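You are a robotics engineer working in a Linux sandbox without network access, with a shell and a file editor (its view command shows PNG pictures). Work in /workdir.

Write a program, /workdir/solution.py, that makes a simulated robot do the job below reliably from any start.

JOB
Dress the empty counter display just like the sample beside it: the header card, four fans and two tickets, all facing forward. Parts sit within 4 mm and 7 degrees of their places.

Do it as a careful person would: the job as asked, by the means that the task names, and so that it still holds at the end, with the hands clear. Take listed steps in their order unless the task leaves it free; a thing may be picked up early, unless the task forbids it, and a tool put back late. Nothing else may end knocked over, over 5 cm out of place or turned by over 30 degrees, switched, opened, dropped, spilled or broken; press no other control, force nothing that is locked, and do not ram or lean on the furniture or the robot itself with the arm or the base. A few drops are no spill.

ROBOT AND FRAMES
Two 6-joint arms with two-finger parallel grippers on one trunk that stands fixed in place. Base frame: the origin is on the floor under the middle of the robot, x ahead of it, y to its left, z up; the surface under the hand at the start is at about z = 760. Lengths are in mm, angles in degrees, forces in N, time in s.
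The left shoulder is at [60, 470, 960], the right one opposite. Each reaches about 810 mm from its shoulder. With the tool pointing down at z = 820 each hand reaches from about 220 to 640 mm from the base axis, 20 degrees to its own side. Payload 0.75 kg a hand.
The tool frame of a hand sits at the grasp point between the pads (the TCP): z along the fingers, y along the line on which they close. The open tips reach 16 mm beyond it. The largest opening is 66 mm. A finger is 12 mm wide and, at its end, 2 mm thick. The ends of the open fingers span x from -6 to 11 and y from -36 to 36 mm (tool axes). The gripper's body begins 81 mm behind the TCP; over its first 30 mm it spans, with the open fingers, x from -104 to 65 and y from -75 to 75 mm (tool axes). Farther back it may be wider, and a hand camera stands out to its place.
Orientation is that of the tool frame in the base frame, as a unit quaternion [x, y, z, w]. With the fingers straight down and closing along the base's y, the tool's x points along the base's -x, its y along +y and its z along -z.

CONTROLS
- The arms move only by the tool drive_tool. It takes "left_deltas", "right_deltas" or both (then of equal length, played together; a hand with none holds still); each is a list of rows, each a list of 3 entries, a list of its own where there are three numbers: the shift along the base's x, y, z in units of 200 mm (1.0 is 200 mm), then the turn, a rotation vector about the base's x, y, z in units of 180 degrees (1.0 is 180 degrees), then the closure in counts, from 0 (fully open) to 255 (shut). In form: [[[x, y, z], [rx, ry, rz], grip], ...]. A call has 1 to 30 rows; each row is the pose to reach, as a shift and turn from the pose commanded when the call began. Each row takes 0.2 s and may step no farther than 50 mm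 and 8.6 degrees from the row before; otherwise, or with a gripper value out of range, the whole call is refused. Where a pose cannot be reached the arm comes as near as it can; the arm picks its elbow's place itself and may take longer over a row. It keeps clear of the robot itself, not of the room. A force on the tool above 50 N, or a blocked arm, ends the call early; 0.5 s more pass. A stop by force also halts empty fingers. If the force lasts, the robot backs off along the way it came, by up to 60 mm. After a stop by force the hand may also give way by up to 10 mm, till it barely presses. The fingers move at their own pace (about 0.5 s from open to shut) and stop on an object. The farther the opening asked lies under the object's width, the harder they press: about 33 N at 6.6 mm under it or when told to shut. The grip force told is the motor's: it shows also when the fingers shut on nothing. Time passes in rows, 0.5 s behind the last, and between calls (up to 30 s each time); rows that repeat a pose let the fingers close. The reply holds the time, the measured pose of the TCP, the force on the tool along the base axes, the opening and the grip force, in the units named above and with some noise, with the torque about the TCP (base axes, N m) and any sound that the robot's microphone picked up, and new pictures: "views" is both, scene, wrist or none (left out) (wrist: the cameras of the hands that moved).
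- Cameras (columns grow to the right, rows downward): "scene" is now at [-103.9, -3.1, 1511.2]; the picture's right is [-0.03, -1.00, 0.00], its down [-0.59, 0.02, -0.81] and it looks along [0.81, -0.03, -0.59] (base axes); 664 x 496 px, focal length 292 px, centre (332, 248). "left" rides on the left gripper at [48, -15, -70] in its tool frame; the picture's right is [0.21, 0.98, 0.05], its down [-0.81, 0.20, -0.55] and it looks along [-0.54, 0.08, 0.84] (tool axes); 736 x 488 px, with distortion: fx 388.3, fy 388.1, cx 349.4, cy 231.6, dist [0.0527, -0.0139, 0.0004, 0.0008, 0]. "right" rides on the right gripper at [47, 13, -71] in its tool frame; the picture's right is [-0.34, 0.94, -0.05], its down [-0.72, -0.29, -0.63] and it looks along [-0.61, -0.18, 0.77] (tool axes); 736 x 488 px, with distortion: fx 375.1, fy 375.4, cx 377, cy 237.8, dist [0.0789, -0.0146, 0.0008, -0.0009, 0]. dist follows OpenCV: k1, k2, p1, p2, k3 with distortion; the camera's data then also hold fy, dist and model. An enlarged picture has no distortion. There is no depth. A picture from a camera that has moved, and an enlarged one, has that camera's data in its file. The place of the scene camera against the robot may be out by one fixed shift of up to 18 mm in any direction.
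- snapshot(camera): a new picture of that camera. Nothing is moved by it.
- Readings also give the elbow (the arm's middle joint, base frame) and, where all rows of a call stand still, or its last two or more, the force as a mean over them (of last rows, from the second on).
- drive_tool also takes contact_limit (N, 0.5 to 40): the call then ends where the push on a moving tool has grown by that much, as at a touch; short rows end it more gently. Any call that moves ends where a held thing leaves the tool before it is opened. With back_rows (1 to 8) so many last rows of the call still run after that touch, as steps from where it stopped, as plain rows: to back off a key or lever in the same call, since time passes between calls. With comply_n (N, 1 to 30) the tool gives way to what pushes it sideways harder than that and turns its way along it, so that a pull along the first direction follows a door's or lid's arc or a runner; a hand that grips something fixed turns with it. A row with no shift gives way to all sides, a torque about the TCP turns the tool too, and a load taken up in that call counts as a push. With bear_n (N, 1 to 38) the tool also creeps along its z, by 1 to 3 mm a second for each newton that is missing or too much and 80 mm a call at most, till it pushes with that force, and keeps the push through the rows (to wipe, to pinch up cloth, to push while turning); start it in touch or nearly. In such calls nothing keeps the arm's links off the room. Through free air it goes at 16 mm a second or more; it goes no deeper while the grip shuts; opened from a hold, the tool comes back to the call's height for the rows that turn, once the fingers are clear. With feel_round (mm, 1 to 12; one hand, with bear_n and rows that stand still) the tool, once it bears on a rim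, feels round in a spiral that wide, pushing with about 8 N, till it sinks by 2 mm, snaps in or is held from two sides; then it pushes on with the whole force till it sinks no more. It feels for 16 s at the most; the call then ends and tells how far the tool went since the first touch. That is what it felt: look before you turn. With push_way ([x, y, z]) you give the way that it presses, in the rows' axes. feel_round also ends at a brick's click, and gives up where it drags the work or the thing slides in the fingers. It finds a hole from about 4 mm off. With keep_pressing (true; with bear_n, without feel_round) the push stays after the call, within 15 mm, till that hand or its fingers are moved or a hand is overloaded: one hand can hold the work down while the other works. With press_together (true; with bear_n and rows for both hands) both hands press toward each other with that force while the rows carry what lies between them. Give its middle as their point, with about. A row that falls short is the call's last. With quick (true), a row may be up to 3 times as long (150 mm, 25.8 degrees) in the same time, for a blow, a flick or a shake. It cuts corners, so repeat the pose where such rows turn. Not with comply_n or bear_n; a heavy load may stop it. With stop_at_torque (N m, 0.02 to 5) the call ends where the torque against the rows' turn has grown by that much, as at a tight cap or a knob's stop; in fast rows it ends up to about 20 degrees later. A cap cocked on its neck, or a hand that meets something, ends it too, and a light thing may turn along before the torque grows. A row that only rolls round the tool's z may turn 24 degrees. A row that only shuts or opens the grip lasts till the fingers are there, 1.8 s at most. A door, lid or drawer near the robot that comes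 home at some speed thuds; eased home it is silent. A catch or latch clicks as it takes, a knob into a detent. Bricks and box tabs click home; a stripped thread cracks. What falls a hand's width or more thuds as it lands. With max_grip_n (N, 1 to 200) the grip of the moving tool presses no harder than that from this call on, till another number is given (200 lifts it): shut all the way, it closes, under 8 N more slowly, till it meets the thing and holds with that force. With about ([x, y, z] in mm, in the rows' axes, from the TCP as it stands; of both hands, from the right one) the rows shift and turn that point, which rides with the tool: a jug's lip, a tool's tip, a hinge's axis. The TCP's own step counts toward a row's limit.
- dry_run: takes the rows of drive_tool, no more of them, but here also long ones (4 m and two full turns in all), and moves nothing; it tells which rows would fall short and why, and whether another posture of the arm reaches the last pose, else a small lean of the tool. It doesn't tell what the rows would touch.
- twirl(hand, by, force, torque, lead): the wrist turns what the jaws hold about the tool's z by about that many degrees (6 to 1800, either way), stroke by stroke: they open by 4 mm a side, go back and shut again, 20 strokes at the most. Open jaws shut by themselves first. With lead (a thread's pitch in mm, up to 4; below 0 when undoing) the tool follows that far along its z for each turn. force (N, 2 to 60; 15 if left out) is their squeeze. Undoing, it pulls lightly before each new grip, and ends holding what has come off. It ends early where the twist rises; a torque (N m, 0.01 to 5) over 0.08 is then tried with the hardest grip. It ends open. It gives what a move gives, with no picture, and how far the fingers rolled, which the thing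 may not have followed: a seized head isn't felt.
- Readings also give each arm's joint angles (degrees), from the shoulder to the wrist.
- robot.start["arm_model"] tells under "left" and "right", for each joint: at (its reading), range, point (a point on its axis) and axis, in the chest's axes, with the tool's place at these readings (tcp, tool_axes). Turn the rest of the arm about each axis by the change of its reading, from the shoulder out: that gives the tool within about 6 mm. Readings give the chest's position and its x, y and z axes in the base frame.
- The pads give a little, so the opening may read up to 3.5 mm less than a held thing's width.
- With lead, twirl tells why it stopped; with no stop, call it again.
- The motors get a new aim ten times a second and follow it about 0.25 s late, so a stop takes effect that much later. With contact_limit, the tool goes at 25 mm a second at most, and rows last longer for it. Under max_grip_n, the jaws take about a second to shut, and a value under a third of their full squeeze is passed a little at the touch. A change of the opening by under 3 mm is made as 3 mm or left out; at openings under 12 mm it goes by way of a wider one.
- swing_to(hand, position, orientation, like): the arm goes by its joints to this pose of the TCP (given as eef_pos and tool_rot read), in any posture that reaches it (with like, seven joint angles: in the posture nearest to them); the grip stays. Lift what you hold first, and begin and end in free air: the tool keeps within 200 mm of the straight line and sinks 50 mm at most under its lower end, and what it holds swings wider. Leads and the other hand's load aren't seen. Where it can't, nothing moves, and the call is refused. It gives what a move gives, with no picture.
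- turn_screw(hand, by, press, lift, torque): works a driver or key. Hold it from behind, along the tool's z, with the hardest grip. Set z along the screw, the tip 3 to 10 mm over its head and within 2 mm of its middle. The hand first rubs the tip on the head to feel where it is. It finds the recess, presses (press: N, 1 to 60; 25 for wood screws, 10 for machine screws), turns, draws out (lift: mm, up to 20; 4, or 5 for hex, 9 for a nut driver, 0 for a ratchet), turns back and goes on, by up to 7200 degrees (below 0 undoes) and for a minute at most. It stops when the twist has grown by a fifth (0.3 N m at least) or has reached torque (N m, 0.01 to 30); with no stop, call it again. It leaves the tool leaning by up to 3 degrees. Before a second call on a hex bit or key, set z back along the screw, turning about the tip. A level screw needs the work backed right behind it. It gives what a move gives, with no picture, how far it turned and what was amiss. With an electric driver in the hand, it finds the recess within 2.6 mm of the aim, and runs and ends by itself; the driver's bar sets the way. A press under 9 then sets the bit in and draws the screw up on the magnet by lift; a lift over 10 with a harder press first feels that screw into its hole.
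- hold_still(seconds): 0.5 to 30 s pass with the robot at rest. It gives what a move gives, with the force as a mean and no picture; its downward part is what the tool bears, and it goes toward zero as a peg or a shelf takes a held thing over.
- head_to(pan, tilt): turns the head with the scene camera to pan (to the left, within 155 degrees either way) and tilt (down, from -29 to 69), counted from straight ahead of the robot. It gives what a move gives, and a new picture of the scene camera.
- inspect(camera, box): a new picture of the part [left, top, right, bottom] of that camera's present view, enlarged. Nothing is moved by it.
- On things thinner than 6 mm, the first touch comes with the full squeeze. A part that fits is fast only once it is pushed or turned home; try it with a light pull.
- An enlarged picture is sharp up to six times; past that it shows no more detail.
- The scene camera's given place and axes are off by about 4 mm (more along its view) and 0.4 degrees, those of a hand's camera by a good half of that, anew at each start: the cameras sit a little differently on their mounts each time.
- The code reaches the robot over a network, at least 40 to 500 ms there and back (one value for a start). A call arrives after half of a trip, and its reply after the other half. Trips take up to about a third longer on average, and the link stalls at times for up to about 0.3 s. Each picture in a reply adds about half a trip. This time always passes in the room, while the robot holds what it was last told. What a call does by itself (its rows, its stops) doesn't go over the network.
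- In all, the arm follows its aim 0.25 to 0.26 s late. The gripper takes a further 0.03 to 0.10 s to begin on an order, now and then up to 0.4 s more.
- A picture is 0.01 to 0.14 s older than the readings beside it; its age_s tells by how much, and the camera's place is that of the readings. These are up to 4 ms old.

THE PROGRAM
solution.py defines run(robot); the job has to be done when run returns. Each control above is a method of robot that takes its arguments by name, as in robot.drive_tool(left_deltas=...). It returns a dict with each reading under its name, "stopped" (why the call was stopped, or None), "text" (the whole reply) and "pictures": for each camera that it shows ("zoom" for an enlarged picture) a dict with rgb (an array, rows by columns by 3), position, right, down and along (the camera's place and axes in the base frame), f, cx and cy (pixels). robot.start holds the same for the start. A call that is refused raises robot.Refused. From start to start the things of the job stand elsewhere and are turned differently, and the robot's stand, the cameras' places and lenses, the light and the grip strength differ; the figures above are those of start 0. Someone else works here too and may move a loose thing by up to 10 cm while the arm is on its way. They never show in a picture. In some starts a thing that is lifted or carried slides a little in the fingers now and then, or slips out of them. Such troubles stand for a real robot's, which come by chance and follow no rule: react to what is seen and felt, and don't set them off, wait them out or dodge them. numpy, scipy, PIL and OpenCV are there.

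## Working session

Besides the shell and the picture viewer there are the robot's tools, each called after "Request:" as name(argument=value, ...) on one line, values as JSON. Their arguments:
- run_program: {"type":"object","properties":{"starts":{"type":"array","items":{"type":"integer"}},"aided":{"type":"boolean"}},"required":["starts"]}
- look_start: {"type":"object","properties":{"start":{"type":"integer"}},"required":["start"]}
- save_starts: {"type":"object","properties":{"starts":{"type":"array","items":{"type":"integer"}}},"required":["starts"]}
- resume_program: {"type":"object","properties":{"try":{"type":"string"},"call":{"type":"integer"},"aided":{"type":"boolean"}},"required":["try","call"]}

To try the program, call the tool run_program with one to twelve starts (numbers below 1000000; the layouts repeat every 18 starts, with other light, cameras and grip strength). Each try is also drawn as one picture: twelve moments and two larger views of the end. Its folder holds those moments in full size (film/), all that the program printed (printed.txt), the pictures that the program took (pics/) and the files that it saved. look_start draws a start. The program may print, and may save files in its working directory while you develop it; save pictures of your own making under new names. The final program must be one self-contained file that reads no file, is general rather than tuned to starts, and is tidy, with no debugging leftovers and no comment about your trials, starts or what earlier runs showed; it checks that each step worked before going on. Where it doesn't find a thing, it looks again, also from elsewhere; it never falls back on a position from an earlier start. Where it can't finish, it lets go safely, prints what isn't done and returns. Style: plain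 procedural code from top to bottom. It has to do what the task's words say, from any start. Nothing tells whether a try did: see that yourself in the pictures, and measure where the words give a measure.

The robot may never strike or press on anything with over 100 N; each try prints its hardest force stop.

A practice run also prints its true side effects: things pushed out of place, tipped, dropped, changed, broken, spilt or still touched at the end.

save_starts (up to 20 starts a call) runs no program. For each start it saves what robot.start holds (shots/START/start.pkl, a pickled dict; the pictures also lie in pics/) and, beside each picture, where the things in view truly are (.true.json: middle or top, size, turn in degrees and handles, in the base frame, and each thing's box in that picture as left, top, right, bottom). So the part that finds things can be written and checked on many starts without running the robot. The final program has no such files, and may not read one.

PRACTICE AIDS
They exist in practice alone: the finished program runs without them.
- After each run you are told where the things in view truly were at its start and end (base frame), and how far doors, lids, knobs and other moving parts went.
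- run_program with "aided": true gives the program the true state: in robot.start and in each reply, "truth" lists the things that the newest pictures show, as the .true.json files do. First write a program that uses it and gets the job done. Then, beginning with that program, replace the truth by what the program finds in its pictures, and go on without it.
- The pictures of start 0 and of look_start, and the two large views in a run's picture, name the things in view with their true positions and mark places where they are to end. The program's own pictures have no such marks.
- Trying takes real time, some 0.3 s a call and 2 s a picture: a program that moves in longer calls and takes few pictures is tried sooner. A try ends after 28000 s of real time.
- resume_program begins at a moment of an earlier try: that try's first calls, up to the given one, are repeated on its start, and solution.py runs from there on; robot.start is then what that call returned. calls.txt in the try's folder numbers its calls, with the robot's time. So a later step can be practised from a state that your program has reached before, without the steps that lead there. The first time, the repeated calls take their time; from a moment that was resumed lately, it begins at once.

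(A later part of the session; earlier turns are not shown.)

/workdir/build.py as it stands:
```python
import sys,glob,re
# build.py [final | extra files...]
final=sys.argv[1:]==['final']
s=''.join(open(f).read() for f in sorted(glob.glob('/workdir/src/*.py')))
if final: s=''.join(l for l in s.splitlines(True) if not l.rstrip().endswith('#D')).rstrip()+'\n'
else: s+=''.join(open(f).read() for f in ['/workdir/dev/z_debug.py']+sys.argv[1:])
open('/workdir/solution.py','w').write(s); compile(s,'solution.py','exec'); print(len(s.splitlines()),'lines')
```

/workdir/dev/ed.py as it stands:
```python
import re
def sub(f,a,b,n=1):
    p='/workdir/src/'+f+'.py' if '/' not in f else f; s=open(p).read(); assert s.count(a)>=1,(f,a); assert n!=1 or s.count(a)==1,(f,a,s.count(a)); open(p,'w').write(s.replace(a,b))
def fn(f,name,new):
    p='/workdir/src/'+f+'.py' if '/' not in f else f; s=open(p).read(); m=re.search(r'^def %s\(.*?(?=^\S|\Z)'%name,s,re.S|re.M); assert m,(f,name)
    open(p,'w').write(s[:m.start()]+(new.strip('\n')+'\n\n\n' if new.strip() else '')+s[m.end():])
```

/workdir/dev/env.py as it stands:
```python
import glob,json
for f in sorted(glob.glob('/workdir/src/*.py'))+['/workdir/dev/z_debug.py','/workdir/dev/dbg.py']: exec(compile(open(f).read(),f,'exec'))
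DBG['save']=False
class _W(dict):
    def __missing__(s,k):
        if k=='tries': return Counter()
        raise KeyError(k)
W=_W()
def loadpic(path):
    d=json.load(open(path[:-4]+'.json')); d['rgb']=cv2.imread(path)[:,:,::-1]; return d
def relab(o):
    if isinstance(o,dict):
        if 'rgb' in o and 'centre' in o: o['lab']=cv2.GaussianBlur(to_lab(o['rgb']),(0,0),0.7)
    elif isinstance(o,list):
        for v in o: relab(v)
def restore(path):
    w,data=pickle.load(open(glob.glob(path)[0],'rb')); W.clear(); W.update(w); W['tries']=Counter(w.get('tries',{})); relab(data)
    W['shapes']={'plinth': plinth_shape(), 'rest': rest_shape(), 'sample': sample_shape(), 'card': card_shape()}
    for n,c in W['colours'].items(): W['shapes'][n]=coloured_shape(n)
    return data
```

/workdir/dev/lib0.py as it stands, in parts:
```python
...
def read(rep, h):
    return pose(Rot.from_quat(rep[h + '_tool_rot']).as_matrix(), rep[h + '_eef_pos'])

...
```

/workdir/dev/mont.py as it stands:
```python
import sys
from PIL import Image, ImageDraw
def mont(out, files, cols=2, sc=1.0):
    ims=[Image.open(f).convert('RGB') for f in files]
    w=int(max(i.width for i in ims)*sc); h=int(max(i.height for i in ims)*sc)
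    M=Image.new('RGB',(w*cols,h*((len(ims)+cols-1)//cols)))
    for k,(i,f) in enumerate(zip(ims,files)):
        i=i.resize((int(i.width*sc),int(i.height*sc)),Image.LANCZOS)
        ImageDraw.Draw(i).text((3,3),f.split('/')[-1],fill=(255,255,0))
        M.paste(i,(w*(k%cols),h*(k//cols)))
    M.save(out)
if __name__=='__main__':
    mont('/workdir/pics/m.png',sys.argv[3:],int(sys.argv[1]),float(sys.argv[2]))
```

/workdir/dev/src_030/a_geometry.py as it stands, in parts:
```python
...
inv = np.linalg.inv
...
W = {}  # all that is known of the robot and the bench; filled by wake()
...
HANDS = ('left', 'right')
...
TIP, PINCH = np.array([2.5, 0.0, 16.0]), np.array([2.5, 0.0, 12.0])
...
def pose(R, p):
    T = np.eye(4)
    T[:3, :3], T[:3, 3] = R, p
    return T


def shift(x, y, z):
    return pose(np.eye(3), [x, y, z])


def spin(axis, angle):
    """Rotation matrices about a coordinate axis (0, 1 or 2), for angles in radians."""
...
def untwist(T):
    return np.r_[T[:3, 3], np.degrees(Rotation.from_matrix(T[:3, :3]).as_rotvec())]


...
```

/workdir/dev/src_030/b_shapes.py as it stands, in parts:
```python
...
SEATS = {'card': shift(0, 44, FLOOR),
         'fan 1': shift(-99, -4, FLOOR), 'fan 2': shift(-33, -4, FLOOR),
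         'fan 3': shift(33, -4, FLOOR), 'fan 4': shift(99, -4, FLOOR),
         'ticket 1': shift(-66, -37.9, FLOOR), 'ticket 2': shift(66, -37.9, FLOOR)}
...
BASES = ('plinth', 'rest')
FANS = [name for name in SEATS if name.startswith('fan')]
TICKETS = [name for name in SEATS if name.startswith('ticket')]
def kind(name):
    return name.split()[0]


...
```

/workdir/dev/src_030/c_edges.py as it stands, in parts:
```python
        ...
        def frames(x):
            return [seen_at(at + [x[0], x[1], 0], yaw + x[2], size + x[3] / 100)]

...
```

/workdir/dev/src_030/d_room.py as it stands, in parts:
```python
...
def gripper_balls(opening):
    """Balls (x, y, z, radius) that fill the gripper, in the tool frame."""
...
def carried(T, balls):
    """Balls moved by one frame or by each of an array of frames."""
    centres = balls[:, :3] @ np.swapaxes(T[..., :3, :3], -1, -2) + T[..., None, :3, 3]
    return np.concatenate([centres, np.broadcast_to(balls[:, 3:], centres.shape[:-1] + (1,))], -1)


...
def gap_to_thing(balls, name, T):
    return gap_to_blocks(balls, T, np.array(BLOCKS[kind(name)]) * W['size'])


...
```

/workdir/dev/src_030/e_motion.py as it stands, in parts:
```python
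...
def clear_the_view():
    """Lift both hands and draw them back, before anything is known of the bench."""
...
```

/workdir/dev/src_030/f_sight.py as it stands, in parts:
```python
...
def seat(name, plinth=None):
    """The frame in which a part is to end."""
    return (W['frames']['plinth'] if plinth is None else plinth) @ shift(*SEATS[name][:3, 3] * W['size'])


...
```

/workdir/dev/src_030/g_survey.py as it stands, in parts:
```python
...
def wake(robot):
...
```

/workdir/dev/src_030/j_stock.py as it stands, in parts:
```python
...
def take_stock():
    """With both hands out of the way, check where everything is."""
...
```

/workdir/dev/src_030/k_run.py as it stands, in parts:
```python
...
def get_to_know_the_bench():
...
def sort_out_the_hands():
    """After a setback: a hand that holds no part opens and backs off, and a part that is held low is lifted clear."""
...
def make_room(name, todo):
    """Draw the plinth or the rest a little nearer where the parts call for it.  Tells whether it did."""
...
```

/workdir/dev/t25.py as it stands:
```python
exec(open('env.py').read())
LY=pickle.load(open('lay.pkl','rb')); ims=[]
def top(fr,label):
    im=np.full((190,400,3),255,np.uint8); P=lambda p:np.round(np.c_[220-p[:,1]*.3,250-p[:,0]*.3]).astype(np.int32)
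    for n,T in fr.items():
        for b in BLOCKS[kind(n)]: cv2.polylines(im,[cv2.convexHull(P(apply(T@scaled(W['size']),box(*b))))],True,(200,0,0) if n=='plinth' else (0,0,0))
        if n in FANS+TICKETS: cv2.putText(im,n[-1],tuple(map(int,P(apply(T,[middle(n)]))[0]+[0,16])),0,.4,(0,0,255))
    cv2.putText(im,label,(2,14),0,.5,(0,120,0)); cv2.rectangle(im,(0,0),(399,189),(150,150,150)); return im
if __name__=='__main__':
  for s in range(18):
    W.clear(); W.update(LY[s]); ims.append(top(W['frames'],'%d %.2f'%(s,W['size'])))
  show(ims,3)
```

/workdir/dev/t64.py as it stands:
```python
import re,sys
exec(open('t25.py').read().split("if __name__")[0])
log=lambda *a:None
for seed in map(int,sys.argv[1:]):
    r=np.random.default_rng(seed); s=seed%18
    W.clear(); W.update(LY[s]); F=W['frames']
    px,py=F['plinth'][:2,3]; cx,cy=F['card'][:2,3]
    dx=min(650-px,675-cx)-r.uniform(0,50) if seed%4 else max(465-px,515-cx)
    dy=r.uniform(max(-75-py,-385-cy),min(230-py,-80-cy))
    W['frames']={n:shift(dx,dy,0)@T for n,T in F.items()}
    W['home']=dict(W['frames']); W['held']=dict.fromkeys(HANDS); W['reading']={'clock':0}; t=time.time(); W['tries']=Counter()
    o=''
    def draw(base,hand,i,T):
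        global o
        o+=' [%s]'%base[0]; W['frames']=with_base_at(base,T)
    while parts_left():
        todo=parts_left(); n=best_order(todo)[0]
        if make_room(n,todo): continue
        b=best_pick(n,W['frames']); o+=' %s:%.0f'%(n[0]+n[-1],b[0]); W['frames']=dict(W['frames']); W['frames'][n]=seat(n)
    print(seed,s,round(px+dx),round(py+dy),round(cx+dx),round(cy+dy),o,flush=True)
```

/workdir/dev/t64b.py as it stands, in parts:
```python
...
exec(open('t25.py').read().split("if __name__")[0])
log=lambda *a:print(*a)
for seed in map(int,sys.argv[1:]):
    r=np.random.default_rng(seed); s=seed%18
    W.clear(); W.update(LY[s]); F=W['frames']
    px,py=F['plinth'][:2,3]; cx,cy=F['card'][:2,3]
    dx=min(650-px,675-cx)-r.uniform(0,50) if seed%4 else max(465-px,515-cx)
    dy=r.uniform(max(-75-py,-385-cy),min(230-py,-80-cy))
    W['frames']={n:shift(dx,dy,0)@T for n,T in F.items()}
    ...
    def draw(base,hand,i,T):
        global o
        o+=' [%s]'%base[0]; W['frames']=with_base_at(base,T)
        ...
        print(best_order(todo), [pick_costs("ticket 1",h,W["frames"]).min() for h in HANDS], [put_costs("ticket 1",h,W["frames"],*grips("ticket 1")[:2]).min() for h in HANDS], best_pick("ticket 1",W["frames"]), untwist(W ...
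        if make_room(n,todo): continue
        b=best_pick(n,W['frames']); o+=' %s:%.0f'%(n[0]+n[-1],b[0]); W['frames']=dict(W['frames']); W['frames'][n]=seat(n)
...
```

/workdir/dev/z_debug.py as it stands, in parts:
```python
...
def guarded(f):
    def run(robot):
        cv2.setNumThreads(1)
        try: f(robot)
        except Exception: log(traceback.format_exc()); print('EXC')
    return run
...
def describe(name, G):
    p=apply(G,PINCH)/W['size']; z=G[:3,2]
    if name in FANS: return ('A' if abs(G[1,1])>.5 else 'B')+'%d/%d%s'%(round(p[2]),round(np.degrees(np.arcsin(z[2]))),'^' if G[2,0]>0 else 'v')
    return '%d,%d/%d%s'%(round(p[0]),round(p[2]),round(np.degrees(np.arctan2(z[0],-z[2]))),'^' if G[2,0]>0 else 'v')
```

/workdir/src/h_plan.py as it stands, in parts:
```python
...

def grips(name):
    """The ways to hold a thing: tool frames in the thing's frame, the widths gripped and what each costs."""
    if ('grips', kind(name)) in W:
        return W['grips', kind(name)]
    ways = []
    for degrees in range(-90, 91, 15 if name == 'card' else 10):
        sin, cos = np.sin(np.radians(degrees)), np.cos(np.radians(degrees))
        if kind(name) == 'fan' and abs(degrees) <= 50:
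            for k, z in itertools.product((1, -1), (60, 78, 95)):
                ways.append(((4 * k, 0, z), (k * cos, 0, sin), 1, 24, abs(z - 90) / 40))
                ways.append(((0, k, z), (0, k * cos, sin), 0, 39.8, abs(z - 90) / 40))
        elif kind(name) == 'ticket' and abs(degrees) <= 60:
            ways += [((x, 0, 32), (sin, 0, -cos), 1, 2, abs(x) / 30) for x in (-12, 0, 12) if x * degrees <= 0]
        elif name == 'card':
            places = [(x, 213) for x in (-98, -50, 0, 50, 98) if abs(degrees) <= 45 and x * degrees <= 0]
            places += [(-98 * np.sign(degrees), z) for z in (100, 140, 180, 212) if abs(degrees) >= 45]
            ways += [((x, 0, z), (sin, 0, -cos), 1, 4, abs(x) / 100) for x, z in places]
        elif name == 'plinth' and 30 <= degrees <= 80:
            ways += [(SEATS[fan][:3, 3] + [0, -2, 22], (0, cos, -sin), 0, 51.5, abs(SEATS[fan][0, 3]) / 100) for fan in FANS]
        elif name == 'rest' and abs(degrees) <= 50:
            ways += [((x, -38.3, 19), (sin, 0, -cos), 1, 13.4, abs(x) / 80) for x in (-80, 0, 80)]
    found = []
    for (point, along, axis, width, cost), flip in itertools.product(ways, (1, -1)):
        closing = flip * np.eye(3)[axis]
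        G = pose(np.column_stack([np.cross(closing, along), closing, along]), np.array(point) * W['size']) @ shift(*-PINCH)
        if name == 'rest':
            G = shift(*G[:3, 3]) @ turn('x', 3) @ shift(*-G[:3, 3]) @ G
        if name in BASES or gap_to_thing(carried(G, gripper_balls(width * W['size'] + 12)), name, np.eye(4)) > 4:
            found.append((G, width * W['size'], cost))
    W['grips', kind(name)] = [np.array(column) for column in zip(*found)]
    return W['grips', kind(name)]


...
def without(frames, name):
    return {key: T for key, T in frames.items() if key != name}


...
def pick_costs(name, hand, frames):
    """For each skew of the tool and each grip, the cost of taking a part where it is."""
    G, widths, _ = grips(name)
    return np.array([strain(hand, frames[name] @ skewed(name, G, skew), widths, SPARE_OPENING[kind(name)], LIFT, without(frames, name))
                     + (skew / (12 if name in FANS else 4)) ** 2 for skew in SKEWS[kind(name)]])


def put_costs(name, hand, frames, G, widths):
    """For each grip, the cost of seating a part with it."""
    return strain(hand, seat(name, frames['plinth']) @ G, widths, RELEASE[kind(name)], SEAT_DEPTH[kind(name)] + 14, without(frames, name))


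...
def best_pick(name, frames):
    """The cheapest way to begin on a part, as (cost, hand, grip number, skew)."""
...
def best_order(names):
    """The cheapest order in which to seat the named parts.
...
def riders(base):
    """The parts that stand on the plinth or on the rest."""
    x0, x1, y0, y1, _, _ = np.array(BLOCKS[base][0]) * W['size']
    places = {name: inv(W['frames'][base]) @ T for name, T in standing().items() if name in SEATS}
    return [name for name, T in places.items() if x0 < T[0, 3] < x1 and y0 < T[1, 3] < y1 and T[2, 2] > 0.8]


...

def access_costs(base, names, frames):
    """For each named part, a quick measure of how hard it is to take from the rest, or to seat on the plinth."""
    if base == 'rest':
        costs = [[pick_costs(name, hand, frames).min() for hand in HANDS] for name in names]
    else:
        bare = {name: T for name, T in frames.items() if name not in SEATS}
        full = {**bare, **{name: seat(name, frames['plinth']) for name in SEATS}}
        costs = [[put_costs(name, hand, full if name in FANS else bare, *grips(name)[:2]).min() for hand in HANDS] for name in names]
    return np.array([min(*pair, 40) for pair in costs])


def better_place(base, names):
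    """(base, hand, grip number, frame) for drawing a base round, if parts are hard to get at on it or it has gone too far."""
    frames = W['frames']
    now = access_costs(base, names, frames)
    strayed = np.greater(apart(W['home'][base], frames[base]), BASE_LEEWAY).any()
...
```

```bash
cd /workdir && python3 - <<'E'
exec(open('/workdir/dev/ed.py').read())
fn('h_plan','access_costs','''def access_costs(base, names, frames):
    """For each named part, a quick measure of how hard it is to take from the rest, or to seat on the plinth."""
    bare = {name: T for name, T in frames.items() if name not in SEATS}
    full = {**bare, **{name: seat(name, frames['plinth']) for name in SEATS}}
    costs = []
    for name in names:
        if base == 'rest':
            by_hand = [pick_costs(name, hand, frames).min() for hand in HANDS]
        else:
            by_hand = [put_costs(name, hand, full if name in FANS else bare, *grips(name)[:2]).min() for hand in HANDS]
        costs.append(min(*by_hand, 40))
        if name in TICKETS:  # two hands only fit on a ticket from opposite ends, so both ends of its way count
            costs[-1] += np.clip(best_pick(name, {**bare, name: frames[name]})[0] - 15, 0, 20)
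    return np.array(costs)
''')
E
cd dev; export OMP_NUM_THREADS=1 OPENBLAS_NUM_THREADS=1; (timeout 570 python3 t64.py 13 $(seq 36 2 90) > /tmp/a.txt &  timeout 570 python3 t64.py $(seq 37 2 90) > /tmp/b.txt; wait); sort -n /tmp/a.txt /tmp/b.txt > /tmp/c.txt; wc -l /tmp/c.txt; grep -E "^13 |inf|:[2-9][0-9]|:1[5-9]|(\[.*){3}" /tmp/c.txt
```

```text
37 /tmp/c.txt
13 13 607 170 613 -121  [p] t2:6 f4:3 f2:0 f1:3 f3:4 [r] cd:5 t1:inf
45 9 591 77 646 -216  [p] t1:5 t2:4 [r] f3:4 cd:2 f1:6 f2:18 f4:5
58 4 576 143 660 -110  [p] cd:10 f2:6 f4:4 f3:8 [p] f1:0 t1:inf t2:inf
65 11 645 70 673 -214  [p] cd:8 f4:9 t2:17 f2:9 t1:5 f1:7 f3:14
```

```bash
cd /workdir/dev && export OMP_NUM_THREADS=1 OPENBLAS_NUM_THREADS=1; python3 - <<'E'
s=open('t64.py').read()
s=s.replace("log=lambda *a:None","""log=lambda *a:print(*a)
def why(n):
    F=W['frames']; G,w,_=grips(n)
    print('  ',n,'pick',{h[0]:[describe(n,g) for g in G[np.isfinite(pick_costs(n,h,F).min(0))]] for h in HANDS})
    print('  ',n,'put',{h[0]:[describe(n,g) for g in G[np.isfinite(put_costs(n,h,F,G,w))]] for h in HANDS})
    print('   without',{k:round(float(best_pick(n,without(F,k))[0]),1) for k in SEATS if k!=n})
""").replace("        if make_room(n,todo): continue","        print(best_order(todo))\n        if make_room(n,todo): continue\n        if len(todo)==7: why('ticket 1')\n        if len(todo)==6 and seed==58: why('ticket 1')\n        if len(todo)==6: break")
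open('t64b.py','w').write(s)
E
python3 t64b.py 13 58 | tr -d "'"
```

```text
(ticket 2, ticket 1, fan 1, fan 2, fan 4, fan 3, card)
access plinth [40.    1.51  1.48  0.77  1.58  1.68  3.02]
DRAG (plinth, left) [  3.  -42.9   0.    0.    0.   12. ]
(ticket 2, fan 4, fan 2, fan 1, fan 3, card, ticket 1)
access plinth [0.17 1.48 0.85 0.81 2.59 1.07 1.22]
access rest [0.28 1.42]
   ticket 1 pick {l: [], r: [0,32/-60v, 12,32/-60v, 0,32/-50^, 0,32/-50v, 12,32/-50^, 12,32/-50v, 0,32/-40^, 0,32/-40v, 12,32/-40^, 12,32/-40v, 0,32/-30^, 0,32/-30v, 12,32/-30^, 12,32/-30v, 0,32/-20^, 0,32/-20v, 12,32/-20^, 12,32/-20v, 0,32/-10^, 0,32/-10v, 12,32/-10^, 12,32/-10v, -12,32/0v, -12,32/0v, 0,32/0v, 0,32/0v, 12,32/0v, 12,32/0v, -12,32/10v, -12,32/10^, 0,32/10v, 0,32/10^]}
   ticket 1 put {l: [12,32/-20^, 12,32/-20v, 12,32/-10^, 12,32/-10v, 12,32/0v, 12,32/0v], r: []}
   without {card: inf, fan 1: 4.8, fan 2: inf, fan 3: inf, fan 4: inf, ticket 2: inf}
(fan 4, fan 2, fan 1, fan 3, card, ticket 1)
access plinth [0.17 1.48 0.85 0.81 2.59 1.07]
access rest [0.28]
13 13 607 170 613 -121  [p] t2:6
(fan 3, card, fan 1, fan 2, fan 4, ticket 1, ticket 2)
access plinth [ 1.32  1.67  1.15  1.53  3.63 21.49 21.98]
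DRAG (plinth, left) [-38.07 -19.99   0.     0.     0.     6.  ]
(card, fan 2, fan 4, fan 3, fan 1, ticket 1, ticket 2)
access plinth [ 0.17  1.67  1.27  1.23  2.5  21.38 21.51]
access rest [2.9]
   ticket 1 pick {l: [], r: []}
   ticket 1 put {l: [0,32/-20^, 0,32/-20v, 12,32/-20^, 12,32/-20v, 0,32/-10^, 0,32/-10v, 12,32/-10^, 12,32/-10v, -12,32/0v, -12,32/0v, 0,32/0v, 0,32/0v, 12,32/0v, 12,32/0v, -12,32/10v, -12,32/10^, 0,32/10v, 0,32/10^, -12,32/20v, -12,32/20^, 0,32/20v, 0,32/20^, -12,32/30v, -12,32/30^, 0,32/30v, 0,32/30^, -12,32/40v, -12,32/40^, 0,32/40v, 0,32/40^, 0,32/50v], r: []}
   without {card: inf, fan 1: inf, fan 2: inf, fan 3: inf, fan 4: inf, ticket 2: inf}
(fan 2, fan 4, fan 3, fan 1, ticket 1, ticket 2)
access plinth [ 1.67  1.27  1.23  2.5  21.38 21.51]
access rest [60. 60.]
   ticket 1 pick {l: [], r: []}
   ticket 1 put {l: [0,32/-20^, 0,32/-20v, 12,32/-20^, 12,32/-20v, 0,32/-10^, 0,32/-10v, 12,32/-10^, 12,32/-10v, -12,32/0v, -12,32/0v, 0,32/0v, 0,32/0v, 12,32/0v, 12,32/0v, -12,32/10v, -12,32/10^, 0,32/10v, 0,32/10^, -12,32/20v, -12,32/20^, 0,32/20v, 0,32/20^, -12,32/30v, -12,32/30^, 0,32/30v, 0,32/30^, -12,32/40v, -12,32/40^, 0,32/40v, 0,32/40^, 0,32/50v], r: []}
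   without {card: inf, fan 1: inf, fan 2: inf, fan 3: inf, fan 4: inf, ticket 2: inf}
58 4 576 143 660 -110  [p] cd:10
```

```bash
cd /workdir && python3 - <<'E'
exec(open('/workdir/dev/ed.py').read())
sub('h_plan',"best_pick(name, {**bare, name: frames[name]})[0]","best_pick(name, frames)[0]")
fn('h_plan','grips','''def grips(name):
    """The ways to hold a thing: tool frames in the thing's frame, the widths gripped and what each costs."""
    if ('grips', kind(name)) in W:
        return W['grips', kind(name)]
    ways, (across, through, _) = [], np.eye(3)
    for degrees in range(-90, 91, 15 if name == 'card' else 10):
        sin, cos = np.sin(np.radians(degrees)), np.cos(np.radians(degrees))
        if kind(name) == 'fan' and abs(degrees) <= 50:
            for k, z in itertools.product((1, -1), (60, 78, 95)):
                ways.append(((4 * k, 0, z), (k * cos, 0, sin), through, 24, abs(z - 90) / 40))
                ways.append(((0, k, z), (0, k * cos, sin), across, 39.8, abs(z - 90) / 40))
        elif kind(name) == 'ticket' and abs(degrees) <= 60:
            ways += [((x, 0, 32), (sin, 0, -cos), through, 2, abs(x) / 30) for x in (-12, 0, 12) if x * degrees <= 0]
        elif name == 'card':
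            places = [(x, 213) for x in (-98, -50, 0, 50, 98) if abs(degrees) <= 45 and x * degrees <= 0]
            places += [(-98 * np.sign(degrees), z) for z in (100, 140, 180, 212) if abs(degrees) >= 45]
            ways += [((x, 0, z), (sin, 0, -cos), through, 4, abs(x) / 100) for x, z in places]
        elif name == 'plinth' and 30 <= degrees <= 80:
            ways += [(SEATS[fan][:3, 3] + [0, -2, 22], (0, cos, -sin), across, 51.5, abs(SEATS[fan][0, 3]) / 100) for fan in FANS]
        elif name == 'rest' and abs(degrees) <= 50:
            for x, lean in itertools.product((-80, 0, 80), (3, 16)):
                R = spin(0, np.radians(lean))
                ways.append(((x, -38.3, 19), R @ (sin, 0, -cos), R @ through, 13.4, abs(x) / 80 + lean - 3))
    found = []
    for (point, along, closing, width, cost), flip in itertools.product(ways, (1, -1)):
        axes = np.column_stack([flip * np.cross(closing, along), flip * closing, along])
        G = pose(axes, np.array(point) * W['size']) @ shift(*-PINCH)
        if name in BASES or gap_to_thing(carried(G, gripper_balls(width * W['size'] + 12)), name, np.eye(4)) > 4:
            found.append((G, width * W['size'], cost))
    W['grips', kind(name)] = [np.array(column) for column in zip(*found)]
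    return W['grips', kind(name)]
''')
E
cd dev; export OMP_NUM_THREADS=1 OPENBLAS_NUM_THREADS=1; grep -n "grips\|pairs" t25.py | head; (timeout 300 python3 t64.py 13 65 > /tmp/a.txt &  timeout 300 python3 t64.py 58 > /tmp/b.txt; wait); cat /tmp/a.txt /tmp/b.txt
```

```text
13 13 607 170 613 -121  [p] t1:5 t2:6 [r] f4:3 cd:7 f1:6 f2:7 f3:4
65 11 645 70 673 -214  [p] cd:7 f4:6 t2:16 f2:7 t1:5 f1:7 f3:11
58 4 576 143 660 -110  [p] cd:10 [r] t1:5 t2:10 f2:6 f4:4 f3:8 f1:8
```

```bash
cd /workdir && cat > dev/lean.py <<'E'
def run(robot):
    wake(robot); clear_the_view(); get_to_know_the_bench(); take_stock()
    G, w, c = grips('rest')
    c[:] = np.where(c > 10, c - 13, np.inf)
    for k in range(2):
        W['tries']['rest'] = 0
        global BASE_LEEWAY
        BASE_LEEWAY = (-1, -1)
        shove = better_place('rest', TICKETS if k == 0 else ['card'])
        if not shove:
            print('none'); break
        old = W['frames']['rest']
        try:
            draw(*shove)
        except Setback as s:
            print(s); sort_out_the_hands()
        take_stock()
        print('asked', untwist(inv(old) @ shove[3])[[0, 1, 5]].round(), 'off', untwist(inv(shove[3]) @ W['frames']['rest'])[[0, 1, 5]].round(), len(riders('rest')))
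run = guarded(run)
E
python3 build.py dev/lean.py
```

```text
2011 lines
```

Request:
run_program(starts=[0,4,5,8,9,14], aided=true)

```text
start 0: the program ran to its end; ended at 283 s after 125 calls; force stops 0; side effects: none; picture: runs/032_start0/film.png
truly, at the start (base frame, mm): display plinth middle [644.0, 132.0, 778.0], turned -88.0 degrees; header card middle [630.0, -177.0, 877.0], turned -91.0 degrees; display fan middle [530.0, 187.0, 783.0], turned -97.0 degrees; display fan middle [412.0, -165.0, 783.0], turned -107.0 degrees; display fan middle [608.0, 431.0, 783.0], turned -73.0 degrees; display fan middle [436.0, 25.0, 783.0], turned -98.0 degrees; shelf ticket middle [557.0, -222.0, 788.0], turned -91.0 degrees; shelf ticket middle [558.0, -130.0, 788.0], turned -91.0 degrees; card rest middle [593.0, -177.0, 775.0], turned -91.0 degrees
truly, at the end (base frame, mm): display plinth middle [644.0, 132.0, 778.0], turned -88.0 degrees; header card middle [586.0, -183.0, 877.0], turned -97.0 degrees; display fan middle [530.0, 187.0, 783.0], turned -97.0 degrees; display fan middle [412.0, -165.0, 783.0], turned -107.0 degrees; display fan middle [608.0, 431.0, 783.0], turned -73.0 degrees; display fan middle [436.0, 25.0, 783.0], turned -98.0 degrees; shelf ticket middle [538.0, -222.0, 770.0], turned -96.0 degrees; shelf ticket middle [549.0, -128.0, 770.0], turned -96.0 degrees
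truly, parts that move: carton flap turns from 0 (shut) to 150 (open) degrees: 125 at the start, 125 to 125 on the way, 125 at the end; carton flap turns from 0 (shut) to 150 (open) degrees: 125 at the start, 125 to 125 on the way, 125 at the end; carton flap turns from 0 (shut) to 150 (open) degrees: 125 at the start, 125 to 125 on the way, 125 at the end; carton flap turns from 0 (shut) to 150 (open) degrees: 125 at the start, 125 to 125 on the way, 125 at the end
asked [ 22. -37.  -0.] off [ 1.  1. -0.] 1
asked [-22.  -7.  -6.] off [1. 1. 0.] 3

start 4: the program ran to its end; ended at 209 s after 93 calls; force stops 0; side effects: none; picture: runs/032_start4/film.png
truly, at the start (base frame, mm): display plinth middle [544.0, -19.0, 778.0], turned -85.0 degrees; header card middle [628.0, -272.0, 880.0], turned -67.0 degrees; display fan middle [340.0, 333.0, 783.0], turned 72.0 degrees; display fan middle [432.0, -67.0, 783.0], turned -84.0 degrees; display fan middle [417.0, 128.0, 783.0], turned -94.0 degrees; display fan middle [427.0, -282.0, 783.0], turned 128.0 degrees; shelf ticket middle [577.0, -345.0, 788.0], turned -67.0 degrees; shelf ticket middle [541.0, -257.0, 788.0], turned -67.0 degrees; carton flap middle [401.0, 530.0, 978.0], turned to 125.0 degrees (shut 0.0, open 150.0)
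truly, at the end (base frame, mm): display plinth middle [544.0, -19.0, 778.0], turned -85.0 degrees; header card middle [614.0, -288.0, 880.0], turned -44.0 degrees; display fan middle [340.0, 333.0, 783.0], turned 72.0 degrees; display fan middle [432.0, -67.0, 783.0], turned -84.0 degrees; display fan middle [417.0, 128.0, 783.0], turned -94.0 degrees; display fan middle [427.0, -282.0, 783.0], turned 128.0 degrees; shelf ticket middle [600.0, -370.0, 789.0], turned -44.0 degrees; shelf ticket middle [533.0, -302.0, 788.0], turned -44.0 degrees; carton flap middle [401.0, 530.0, 978.0], turned to 125.0 degrees (shut 0.0, open 150.0); carton flap middle [427.0, 675.0, 978.0], turned to 125.0 degrees (shut 0.0, open 150.0); carton flap middle [411.0, 773.0, 978.0], turned to 125.0 degrees (shut 0.0, open 150.0); fan carton middle [446.0, 555.0, 854.0], turned 119.0 degrees; fan carton middle [473.0, 699.0, 854.0], turned 118.0 degrees
truly, parts that move: carton flap turns from 0 (shut) to 150 (open) degrees: 125 at the start, 125 to 125 on the way, 125 at the end; carton flap turns from 0 (shut) to 150 (open) degrees: 125 at the start, 125 to 125 on the way, 125 at the end; carton flap turns from 0 (shut) to 150 (open) degrees: 125 at the start, 125 to 125 on the way, 125 at the end; carton flap turns from 0 (shut) to 150 (open) degrees: 125 at the start, 125 to 125 on the way, 125 at the end
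asked [ 38. -19.  12.] off [ 1.  1. -0.] 3
asked [-17.  13.  12.] off [ 2. -1. -1.] 3

start 5: the program ran to its end; ended at 238 s after 97 calls; force stops 0; side effects: none; picture: runs/032_start5/film.png
truly, at the start (base frame, mm): display plinth middle [587.0, 196.0, 784.0], turned -72.0 degrees; header card middle [629.0, -92.0, 886.0], turned -80.0 degrees; display fan middle [437.0, 12.0, 789.0], turned -87.0 degrees; display fan middle [464.0, 253.0, 789.0], turned -83.0 degrees; display fan middle [453.0, -187.0, 789.0], turned -84.0 degrees; display fan middle [440.0, 462.0, 789.0], turned -81.0 degrees; shelf ticket middle [564.0, -152.0, 795.0], turned -80.0 degrees; shelf ticket middle [547.0, -59.0, 795.0], turned -80.0 degrees; card rest middle [591.0, -99.0, 781.0], turned -80.0 degrees
truly, at the end (base frame, mm): display plinth middle [587.0, 196.0, 784.0], turned -72.0 degrees; header card middle [617.0, -106.0, 886.0], turned -63.0 degrees; display fan middle [437.0, 12.0, 789.0], turned -87.0 degrees; display fan middle [464.0, 253.0, 789.0], turned -83.0 degrees; display fan middle [453.0, -187.0, 789.0], turned -84.0 degrees; display fan middle [440.0, 462.0, 789.0], turned -81.0 degrees; shelf ticket middle [578.0, -178.0, 795.0], turned -63.0 degrees; shelf ticket middle [534.0, -91.0, 795.0], turned -63.0 degrees; carton flap middle [451.0, 738.0, 984.0], turned to 125.0 degrees (shut 0.0, open 150.0); carton flap middle [508.0, 809.0, 984.0], turned to 125.0 degrees (shut 0.0, open 150.0)
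truly, parts that move: carton flap turns from 0 (shut) to 150 (open) degrees: 125 at the start, 125 to 125 on the way, 125 at the end; carton flap turns from 0 (shut) to 150 (open) degrees: 125 at the start, 125 to 125 on the way, 125 at the end; carton flap turns from 0 (shut) to 150 (open) degrees: 125 at the start, 125 to 125 on the way, 125 at the end; carton flap turns from 0 (shut) to 150 (open) degrees: 125 at the start, 125 to 125 on the way, 125 at the end
asked [ 31. -30. -12.] off [-2.  1.  1.] 3
asked [-13.  20.  29.] off [-0. -0. -1.] 3

start 8: the program ran to its end; ended at 213 s after 101 calls; force stops 0; side effects: none; picture: runs/032_start8/film.png
truly, at the start (base frame, mm): display plinth middle [560.0, 140.0, 778.0], turned -93.0 degrees; header card middle [671.0, -199.0, 892.0], turned -89.0 degrees; display fan middle [429.0, 421.0, 783.0], turned -107.0 degrees; display fan middle [426.0, 208.0, 783.0], turned -93.0 degrees; display fan middle [476.0, -229.0, 783.0], turned -82.0 degrees; display fan middle [435.0, -12.0, 783.0], turned -93.0 degrees; shelf ticket middle [588.0, -254.0, 789.0], turned -89.0 degrees; shelf ticket middle [586.0, -147.0, 789.0], turned -89.0 degrees; card rest middle [627.0, -200.0, 774.0], turned -89.0 degrees
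truly, at the end (base frame, mm): display plinth middle [560.0, 140.0, 778.0], turned -93.0 degrees; header card middle [667.0, -209.0, 892.0], turned -106.0 degrees; display fan middle [429.0, 421.0, 783.0], turned -107.0 degrees; display fan middle [426.0, 208.0, 783.0], turned -93.0 degrees; display fan middle [476.0, -229.0, 783.0], turned -82.0 degrees; display fan middle [435.0, -12.0, 783.0], turned -93.0 degrees; shelf ticket middle [573.0, -237.0, 789.0], turned -106.0 degrees; shelf ticket middle [605.0, -135.0, 789.0], turned -106.0 degrees; carton flap middle [459.0, 783.0, 975.0], turned to 125.0 degrees (shut 0.0, open 150.0); carton flap middle [537.0, 695.0, 975.0], turned to 125.0 degrees (shut 0.0, open 150.0)
truly, parts that move: carton flap turns from 0 (shut) to 150 (open) degrees: 125 at the start, 125 to 125 on the way, 125 at the end; carton flap turns from 0 (shut) to 150 (open) degrees: 125 at the start, 125 to 125 on the way, 125 at the end; carton flap turns from 0 (shut) to 150 (open) degrees: 125 at the start, 125 to 125 on the way, 125 at the end; carton flap turns from 0 (shut) to 150 (open) degrees: 125 at the start, 125 to 125 on the way, 125 at the end
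asked [ 43.  -3. -12.] off [-1.  1.  1.] 3
asked [-41.  -6.  -7.] off [-2.  0.  1.] 3

start 9: the program ran to its end; ended at 241 s after 98 calls; force stops 0; side effects: none; picture: runs/032_start9/film.png
truly, at the start (base frame, mm): display plinth middle [612.0, -38.0, 790.0], turned -90.0 degrees; header card middle [667.0, -331.0, 905.0], turned -90.0 degrees; display fan middle [468.0, 79.0, 796.0], turned 84.0 degrees; display fan middle [488.0, -147.0, 796.0], turned -86.0 degrees; display fan middle [498.0, 283.0, 796.0], turned -94.0 degrees; display fan middle [501.0, -367.0, 796.0], turned 104.0 degrees; shelf ticket middle [584.0, -384.0, 802.0], turned -90.0 degrees; shelf ticket middle [584.0, -278.0, 802.0], turned -90.0 degrees; card rest middle [624.0, -331.0, 787.0], turned -90.0 degrees
truly, at the end (base frame, mm): display plinth middle [612.0, -38.0, 790.0], turned -90.0 degrees; header card middle [667.0, -350.0, 904.0], turned -114.0 degrees; display fan middle [468.0, 79.0, 796.0], turned 84.0 degrees; display fan middle [488.0, -147.0, 796.0], turned -86.0 degrees; display fan middle [498.0, 283.0, 796.0], turned -94.0 degrees; display fan middle [501.0, -367.0, 796.0], turned 104.0 degrees; shelf ticket middle [568.0, -365.0, 802.0], turned -114.0 degrees; shelf ticket middle [613.0, -267.0, 802.0], turned -114.0 degrees
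truly, parts that move: carton flap turns from 0 (shut) to 150 (open) degrees: 125 at the start, 125 to 125 on the way, 125 at the end; carton flap turns from 0 (shut) to 150 (open) degrees: 125 at the start, 125 to 125 on the way, 125 at the end; carton flap turns from 0 (shut) to 150 (open) degrees: 125 at the start, 125 to 125 on the way, 125 at the end; carton flap turns from 0 (shut) to 150 (open) degrees: 125 at the start, 125 to 125 on the way, 125 at the end
asked [22. -2. -6.] off [-1.  1. -0.] 3
asked [-21.  -1. -18.] off [-0.  3.  0.] 3

start 14: the program ran to its end; ended at 203 s after 99 calls; force stops 0; side effects: none; picture: runs/032_start14/film.png
truly, at the start (base frame, mm): display plinth middle [631.0, 103.0, 780.0], turned -115.0 degrees; header card middle [643.0, -271.0, 883.0], turned -88.0 degrees; display fan middle [474.0, -11.0, 785.0], turned -95.0 degrees; display fan middle [478.0, 204.0, 785.0], turned 70.0 degrees; display fan middle [598.0, 426.0, 785.0], turned -91.0 degrees; display fan middle [447.0, -265.0, 785.0], turned 93.0 degrees; shelf ticket middle [570.0, -322.0, 791.0], turned -88.0 degrees; shelf ticket middle [566.0, -226.0, 791.0], turned -88.0 degrees
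truly, at the end (base frame, mm): display plinth middle [631.0, 103.0, 780.0], turned -115.0 degrees; header card middle [616.0, -318.0, 883.0], turned -110.0 degrees; display fan middle [474.0, -11.0, 785.0], turned -95.0 degrees; display fan middle [478.0, 204.0, 785.0], turned 70.0 degrees; display fan middle [598.0, 426.0, 785.0], turned -91.0 degrees; display fan middle [447.0, -265.0, 785.0], turned 93.0 degrees; shelf ticket middle [530.0, -338.0, 791.0], turned -110.0 degrees; shelf ticket middle [565.0, -247.0, 791.0], turned -109.0 degrees
truly, parts that move: carton flap turns from 0 (shut) to 150 (open) degrees: 125 at the start, 125 to 125 on the way, 125 at the end; carton flap turns from 0 (shut) to 150 (open) degrees: 125 at the start, 125 to 125 on the way, 125 at the end; carton flap turns from 0 (shut) to 150 (open) degrees: 125 at the start, 125 to 125 on the way, 125 at the end; carton flap turns from 0 (shut) to 150 (open) degrees: 125 at the start, 125 to 125 on the way, 125 at the end
asked [ 19. -39. -12.] off [-2.  5.  0.] 3
asked [ 15.  12. -12.] off [-3. -0.  2.] 3
```

```bash
cd /workdir && dev/lg 032_start0 'near|track|viewpoint|access|meeting|s/f' | cut -c1-140 | head -40; ls runs/032_start0/film; python3 - <<'E'
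import json
for l in open('/workdir/runs/032_start0/truth.txt'):
    t,x=json.loads(l); print(t,[(a['name'][-6:],a['centre'],a['tilt']) for a in x if a['name'] in('shelf ticket','header card','card rest')])
E
ls runs/032_start0/pics | grep -E "right.png" | tail -8
```

```text
 138 #17 STOCK {}
 172 #17 fit r/rt 0.74(484) | rt 0.73
 172 #18 before [-7.01 -2.63 -8.73 0.56 -0.55 0.07]
 176 #18 fit r/rt 0.69(450) | rt 0.68
 176 #19 before [-0.06 1.07 -0.57 -0.19 0.19 0.12]
 181 #19 at [0.44 0.15 1.37 0.13 -0.11 0.07]
 182 #19 shut 14.9 12.4
 186 #19 drawn [0.98 2.92 -1.01 -0.36 0.34 0.1 ]
 188 #19 drawn [-0.44 -0.01 -1.97 -0.35 0.37 0.07]
 200 #19 fit s/ph 0.94(2078) | ph 0.78
 200 #20 fit | rt 0.76 cd 0.90 t1 0.12 t2 0.21
 200 #21 MISSING ['ticket 1', 'ticket 2']
 200 #25 fit s/t1 0.43(49) | t1 0.26
 200 #26 fit s/t1 0.37(49) | t1 0.23
 200 #27 fit s/t1 0.35(48) | t1 0.25
 200 #28 fit s/t2 0.37(49) | t2 0.23
 200 #29 fit s/t2 0.41(49) | t2 0.22
 200 #30 fit s/t2 0.40(47) | t2 0.22
 200 #31 fit s/t2 0.41(46) | t2 0.26
 200 #32 STOCK {}
 232 #32 fit r/rt 0.74(515) | rt 0.73
 232 #33 before [-3.33 -4.68 -9.41 1. -0.88 -0.08]
 237 #33 fit r/rt 0.73(503) | rt 0.72
 237 #34 before [0.25 0.18 -0.21 -0.43 0.3 -0.08]
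 242 #34 at [-0.13 0.07 1.44 0.05 0.06 0.01]
 243 #34 shut 14.9 12.4
 246 #34 drawn [-4.65 2.97 -0.03 -0.18 -0.47 -0.34]
 248 #34 drawn [-1.09 0.84 -0.64 0.01 -0.47 0.26]
 263 #34 fit s/ph 0.94(2078) | ph 0.75
 263 #35 fit s/rt 0.74(545) s/cd 0.93(926) | rt 0.70 cd 0.83
 263 #40 fit s/t1 0.55(51) | t1 0.36
 263 #41 fit s/t1 0.57(51) | t1 0.40
 263 #42 fit s/t2 0.52(66) | t2 0.48
 263 #43 fit s/t2 0.56(64) | t2 0.50
 263 #44 STOCK {}
00_0s.png
01_18s.png
02_54s.png
03_74s.png
04_99s.png
05_138s.png
06_165s.png
07_209s.png
08_222s.png
09_248s.png
10_278s.png
11_283s.png
138.1 [('r card', [630.0, -177.0, 877.0], 1), ('ticket', [557.0, -222.0, 788.0], 0), ('ticket', [558.0, -130.0, 788.0], 0)]
200.4 [('r card', [592.0, -200.0, 877.0], 0), ('ticket', [544.0, -245.0, 776.0], 107), ('ticket', [544.0, -153.0, 777.0], 106)]
262.6 [('r card', [586.0, -183.0, 877.0], 0), ('ticket', [538.0, -222.0, 770.0], 90), ('ticket', [549.0, -128.0, 770.0], 90)]
048_right.png
052_right.png
055_right.png
057_right.png
071_right.png
075_right.png
112_right.png
117_right.png
```

```bash
cd /workdir && ls runs/032_start0/pics | grep png | sed -n '/075_right/,$p' | head -5; P=runs/032_start0/pics; python3 dev/mont.py 2 0.8 $P/075_right.png $(ls $P/*zoom.png | awk -F/ '$4>"076"' | sed -n 2p) runs/032_start0/film/09_248s.png $P/117_right.png; awk '$1>170 && $1<200' runs/032_start0/trace.txt | cut -c1-170
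```

```text
075_right.png
088_zoom.png
089_zoom.png
090_zoom.png
091_zoom.png
172 r step [ 62.36  85.03 -35.65  -6.37 -46.88 131.85] miss [ 0.43 -0.25 -0.82 -0.12  0.2   0.43] mm [-1.7  -5.68 -6.86] lead [-0.32  0.23  0.14  0.18  0.01 -0.36]
174 r step [ 0.27  1.75 -1.57 -0.05 -0.91  0.25] miss [ 0.16 -0.09 -0.37 -0.06  0.08  0.07] mm [-0.97 -2.26 -2.88] lead [-0.06  0.02 -0.36  0.12  0.1  -0.15]
176 r step [ 0.16 -0.09 -0.37 -0.06  0.08  0.07] miss [ 0.08  0.01  0.18  0.01 -0.1  -0.09] mm [ 1.03 -0.36  1.02] lead [ 0.03 -0.06 -0.58  0.1   0.14 -0.11]
179 r step [-0.61  5.5  -2.28 -0.39 -3.    0.04] miss [-0.28 -0.3   0.35 -0.23 -0.27 -0.12] mm [-1.49  2.97 -1.29] lead [ 0.08 -0.05 -0.46  0.1   0.09 -0.15]
181 r step [-0.28 -0.3   0.35 -0.23 -0.27 -0.12] miss [-0.02 -0.36  0.46 -0.01 -0.27 -0.06] mm [ 0.51  0.47 -1.29] lead [-0.08 -0.3  -0.25 -0.02 -0.04 -0.21]
186 r step [ 0.33 -7.38 14.58 -1.67 -6.94  2.72] miss [ 0.11  0.01  0.32 -0.11  0.2   0.14] mm [2.62 0.85 1.84] lead [-0.09 -0.61  0.02 -0.02 -0.18 -0.24]
188 r step [ 0.19 -0.41  1.13 -0.24 -0.18  0.37] miss [ 0.13  0.14  0.09 -0.13  0.31  0.19] mm [2.07 0.4  1.95] lead [-0.09 -0.61  0.02 -0.02 -0.18 -0.24]
193 r step [ 1.02 -7.66  2.37  0.92  5.35 -0.49] miss [ 0.08  0.1   0.15  0.33  0.35 -0.25] mm [2.7  0.06 2.09] lead [-0.09 -0.61  0.02 -0.02 -0.18 -0.24]
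199 r step [ -63.75  -76.05   20.89   12.6    54.06 -133.51] miss [ 0.2   1.33 -0.06 -0.34 -0.27  0.47] mm [-4.31  3.24  3.05] lead [-0.04 -0.53  0.11  0.14 -0.   -0.37]
```

View /workdir/pics/m.png

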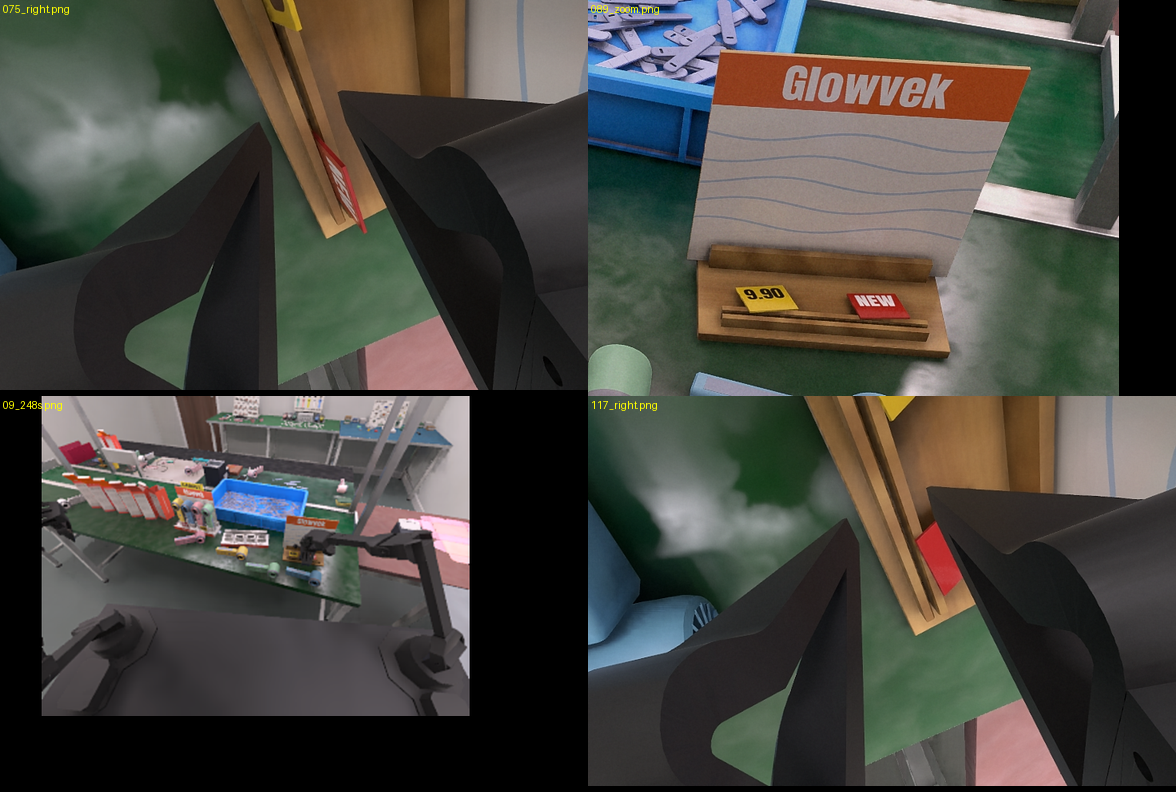

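```bash
cd /workdir && awk '$2>178 && $2<200' runs/032_start0/calls.txt; cp solution.py dev/sol_032.py; cat > solution.py <<'E'
def run(robot):
    tr = robot.snapshot(camera='scene')['truth']
    tr = tr['things'] if isinstance(tr, dict) else tr
    print([(t['name'], t['centre'], t['tilt']) for t in tr if t['name'] in ('shelf ticket', 'header card', 'card rest')])
E
```

```text
57 179.0 s drive_tool
58 180.6 s drive_tool
59 182.2 s drive_tool
60 185.8 s drive_tool
61 187.6 s drive_tool
62 188.8 s drive_tool
63 190.4 s drive_tool
64 193.0 s drive_tool
65 199.2 s drive_tool
```

Request:
resume_program(try="032_start0", call=59, aided=true)

```text
start 0: the program ran to its end; ended at 183 s after 1 calls; force stops 0; side effects: sd rest is still touched; picture: runs/033_start0/film.png
truly, at the start (base frame, mm): display plinth middle [644.0, 132.0, 778.0], turned -88.0 degrees; header card middle [630.0, -177.0, 877.0], turned -91.0 degrees; display fan middle [530.0, 187.0, 783.0], turned -97.0 degrees; display fan middle [412.0, -165.0, 783.0], turned -107.0 degrees; display fan middle [608.0, 431.0, 783.0], turned -73.0 degrees; display fan middle [436.0, 25.0, 783.0], turned -98.0 degrees; shelf ticket middle [557.0, -222.0, 788.0], turned -91.0 degrees; shelf ticket middle [558.0, -130.0, 788.0], turned -91.0 degrees; card rest middle [593.0, -177.0, 775.0], turned -91.0 degrees
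truly, at the end (base frame, mm): display plinth middle [644.0, 132.0, 778.0], turned -88.0 degrees; header card middle [628.0, -177.0, 878.0], turned -91.0 degrees; display fan middle [530.0, 187.0, 783.0], turned -97.0 degrees; display fan middle [412.0, -165.0, 783.0], turned -107.0 degrees; display fan middle [608.0, 431.0, 783.0], turned -73.0 degrees; display fan middle [436.0, 25.0, 783.0], turned -98.0 degrees; shelf ticket middle [557.0, -222.0, 788.0], turned -91.0 degrees; shelf ticket middle [559.0, -130.0, 788.0], turned -91.0 degrees; card rest middle [593.0, -177.0, 776.0], turned -91.0 degrees; trim strip middle [869.0, -21.0, 774.0], turned 119.0 degrees; trim strip middle [898.0, -44.0, 772.0], turned 20.0 degrees; trim strip middle [929.0, -29.0, 770.0], turned 26.0 degrees; trim strip middle [933.0, -19.0, 776.0], turned 107.0 degrees; trim strip middle [951.0, -63.0, 777.0], turned 112.0 degrees; trim strip middle [915.0, 44.0, 779.0], turned 153.0 degrees; trim strip middle [956.0, -29.0, 768.0], turned 88.0 degrees
truly, parts that move: carton flap turns from 0 (shut) to 150 (open) degrees: 125 at the start, 125 to 125 on the way, 125 at the end; carton flap turns from 0 (shut) to 150 (open) degrees: 125 at the start, 125 to 125 on the way, 125 at the end; carton flap turns from 0 (shut) to 150 (open) degrees: 125 at the start, 125 to 125 on the way, 125 at the end
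[('header card', [628.0, -177.0, 878.0], 0), ('shelf ticket', [557.0, -222.0, 788.0], 0), ('shelf ticket', [559.0, -130.0, 788.0], 0), ('card rest', [593.0, -177.0, 776.0], 0)]
```

Request:
resume_program(try="032_start0", call=62, aided=true)

```text
start 0: the program ran to its end; ended at 190 s after 1 calls; force stops 0; side effects: sd rest is still touched; picture: runs/034_start0/film.png
truly, at the start (base frame, mm): display plinth middle [644.0, 132.0, 778.0], turned -88.0 degrees; header card middle [630.0, -177.0, 877.0], turned -91.0 degrees; display fan middle [530.0, 187.0, 783.0], turned -97.0 degrees; display fan middle [412.0, -165.0, 783.0], turned -107.0 degrees; display fan middle [608.0, 431.0, 783.0], turned -73.0 degrees; display fan middle [436.0, 25.0, 783.0], turned -98.0 degrees; shelf ticket middle [557.0, -222.0, 788.0], turned -91.0 degrees; shelf ticket middle [558.0, -130.0, 788.0], turned -91.0 degrees; card rest middle [593.0, -177.0, 775.0], turned -91.0 degrees
truly, at the end (base frame, mm): display plinth middle [644.0, 132.0, 778.0], turned -88.0 degrees; header card middle [577.0, -200.0, 884.0], turned -91.0 degrees; display fan middle [530.0, 187.0, 783.0], turned -97.0 degrees; display fan middle [412.0, -165.0, 783.0], turned -107.0 degrees; display fan middle [608.0, 431.0, 783.0], turned -73.0 degrees; display fan middle [436.0, 25.0, 783.0], turned -98.0 degrees; shelf ticket middle [517.0, -243.0, 789.0], turned -91.0 degrees; shelf ticket middle [519.0, -149.0, 789.0], turned -91.0 degrees; card rest middle [555.0, -199.0, 779.0], turned -91.0 degrees; trim strip middle [885.0, -97.0, 779.0], turned 145.0 degrees; trim strip middle [891.0, -97.0, 776.0], turned 105.0 degrees; trim strip middle [869.0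, -21.0, 774.0], turned 119.0 degrees; trim strip middle [898.0, -44.0, 772.0], turned 20.0 degrees; trim strip middle [951.0, -139.0, 774.0], turned -177.0 degrees
[('header card', [577.0, -200.0, 884.0], 7), ('shelf ticket', [517.0, -243.0, 789.0], 10), ('shelf ticket', [519.0, -149.0, 789.0], 10), ('card rest', [555.0, -199.0, 779.0], 5)]
```

```bash
cd /workdir && cat > solution.py <<'E'
def run(robot):
    def show(tag, r):
        tr = robot.snapshot(camera='scene')['truth']
        tr = tr['things'] if isinstance(tr, dict) else tr
        print(tag, r['clock'], r['right_grip_width'], r['right_gripper_force'], [(t['name'][-4:], t['centre'][2], t['tilt']) for t in tr if t['name'] in ('shelf ticket', 'header card', 'card rest')])
    row = lambda g: [[[0, 0, 0], [0, 0, 0], g]] * 2
    for n in (16, 12, 9, 6, 4, 2, 1):
        show(n, robot.drive_tool(right_deltas=row(255), max_grip_n=n))
    show('open', robot.drive_tool(right_deltas=row(168), max_grip_n=200))
E
```

```text
(no output)
```

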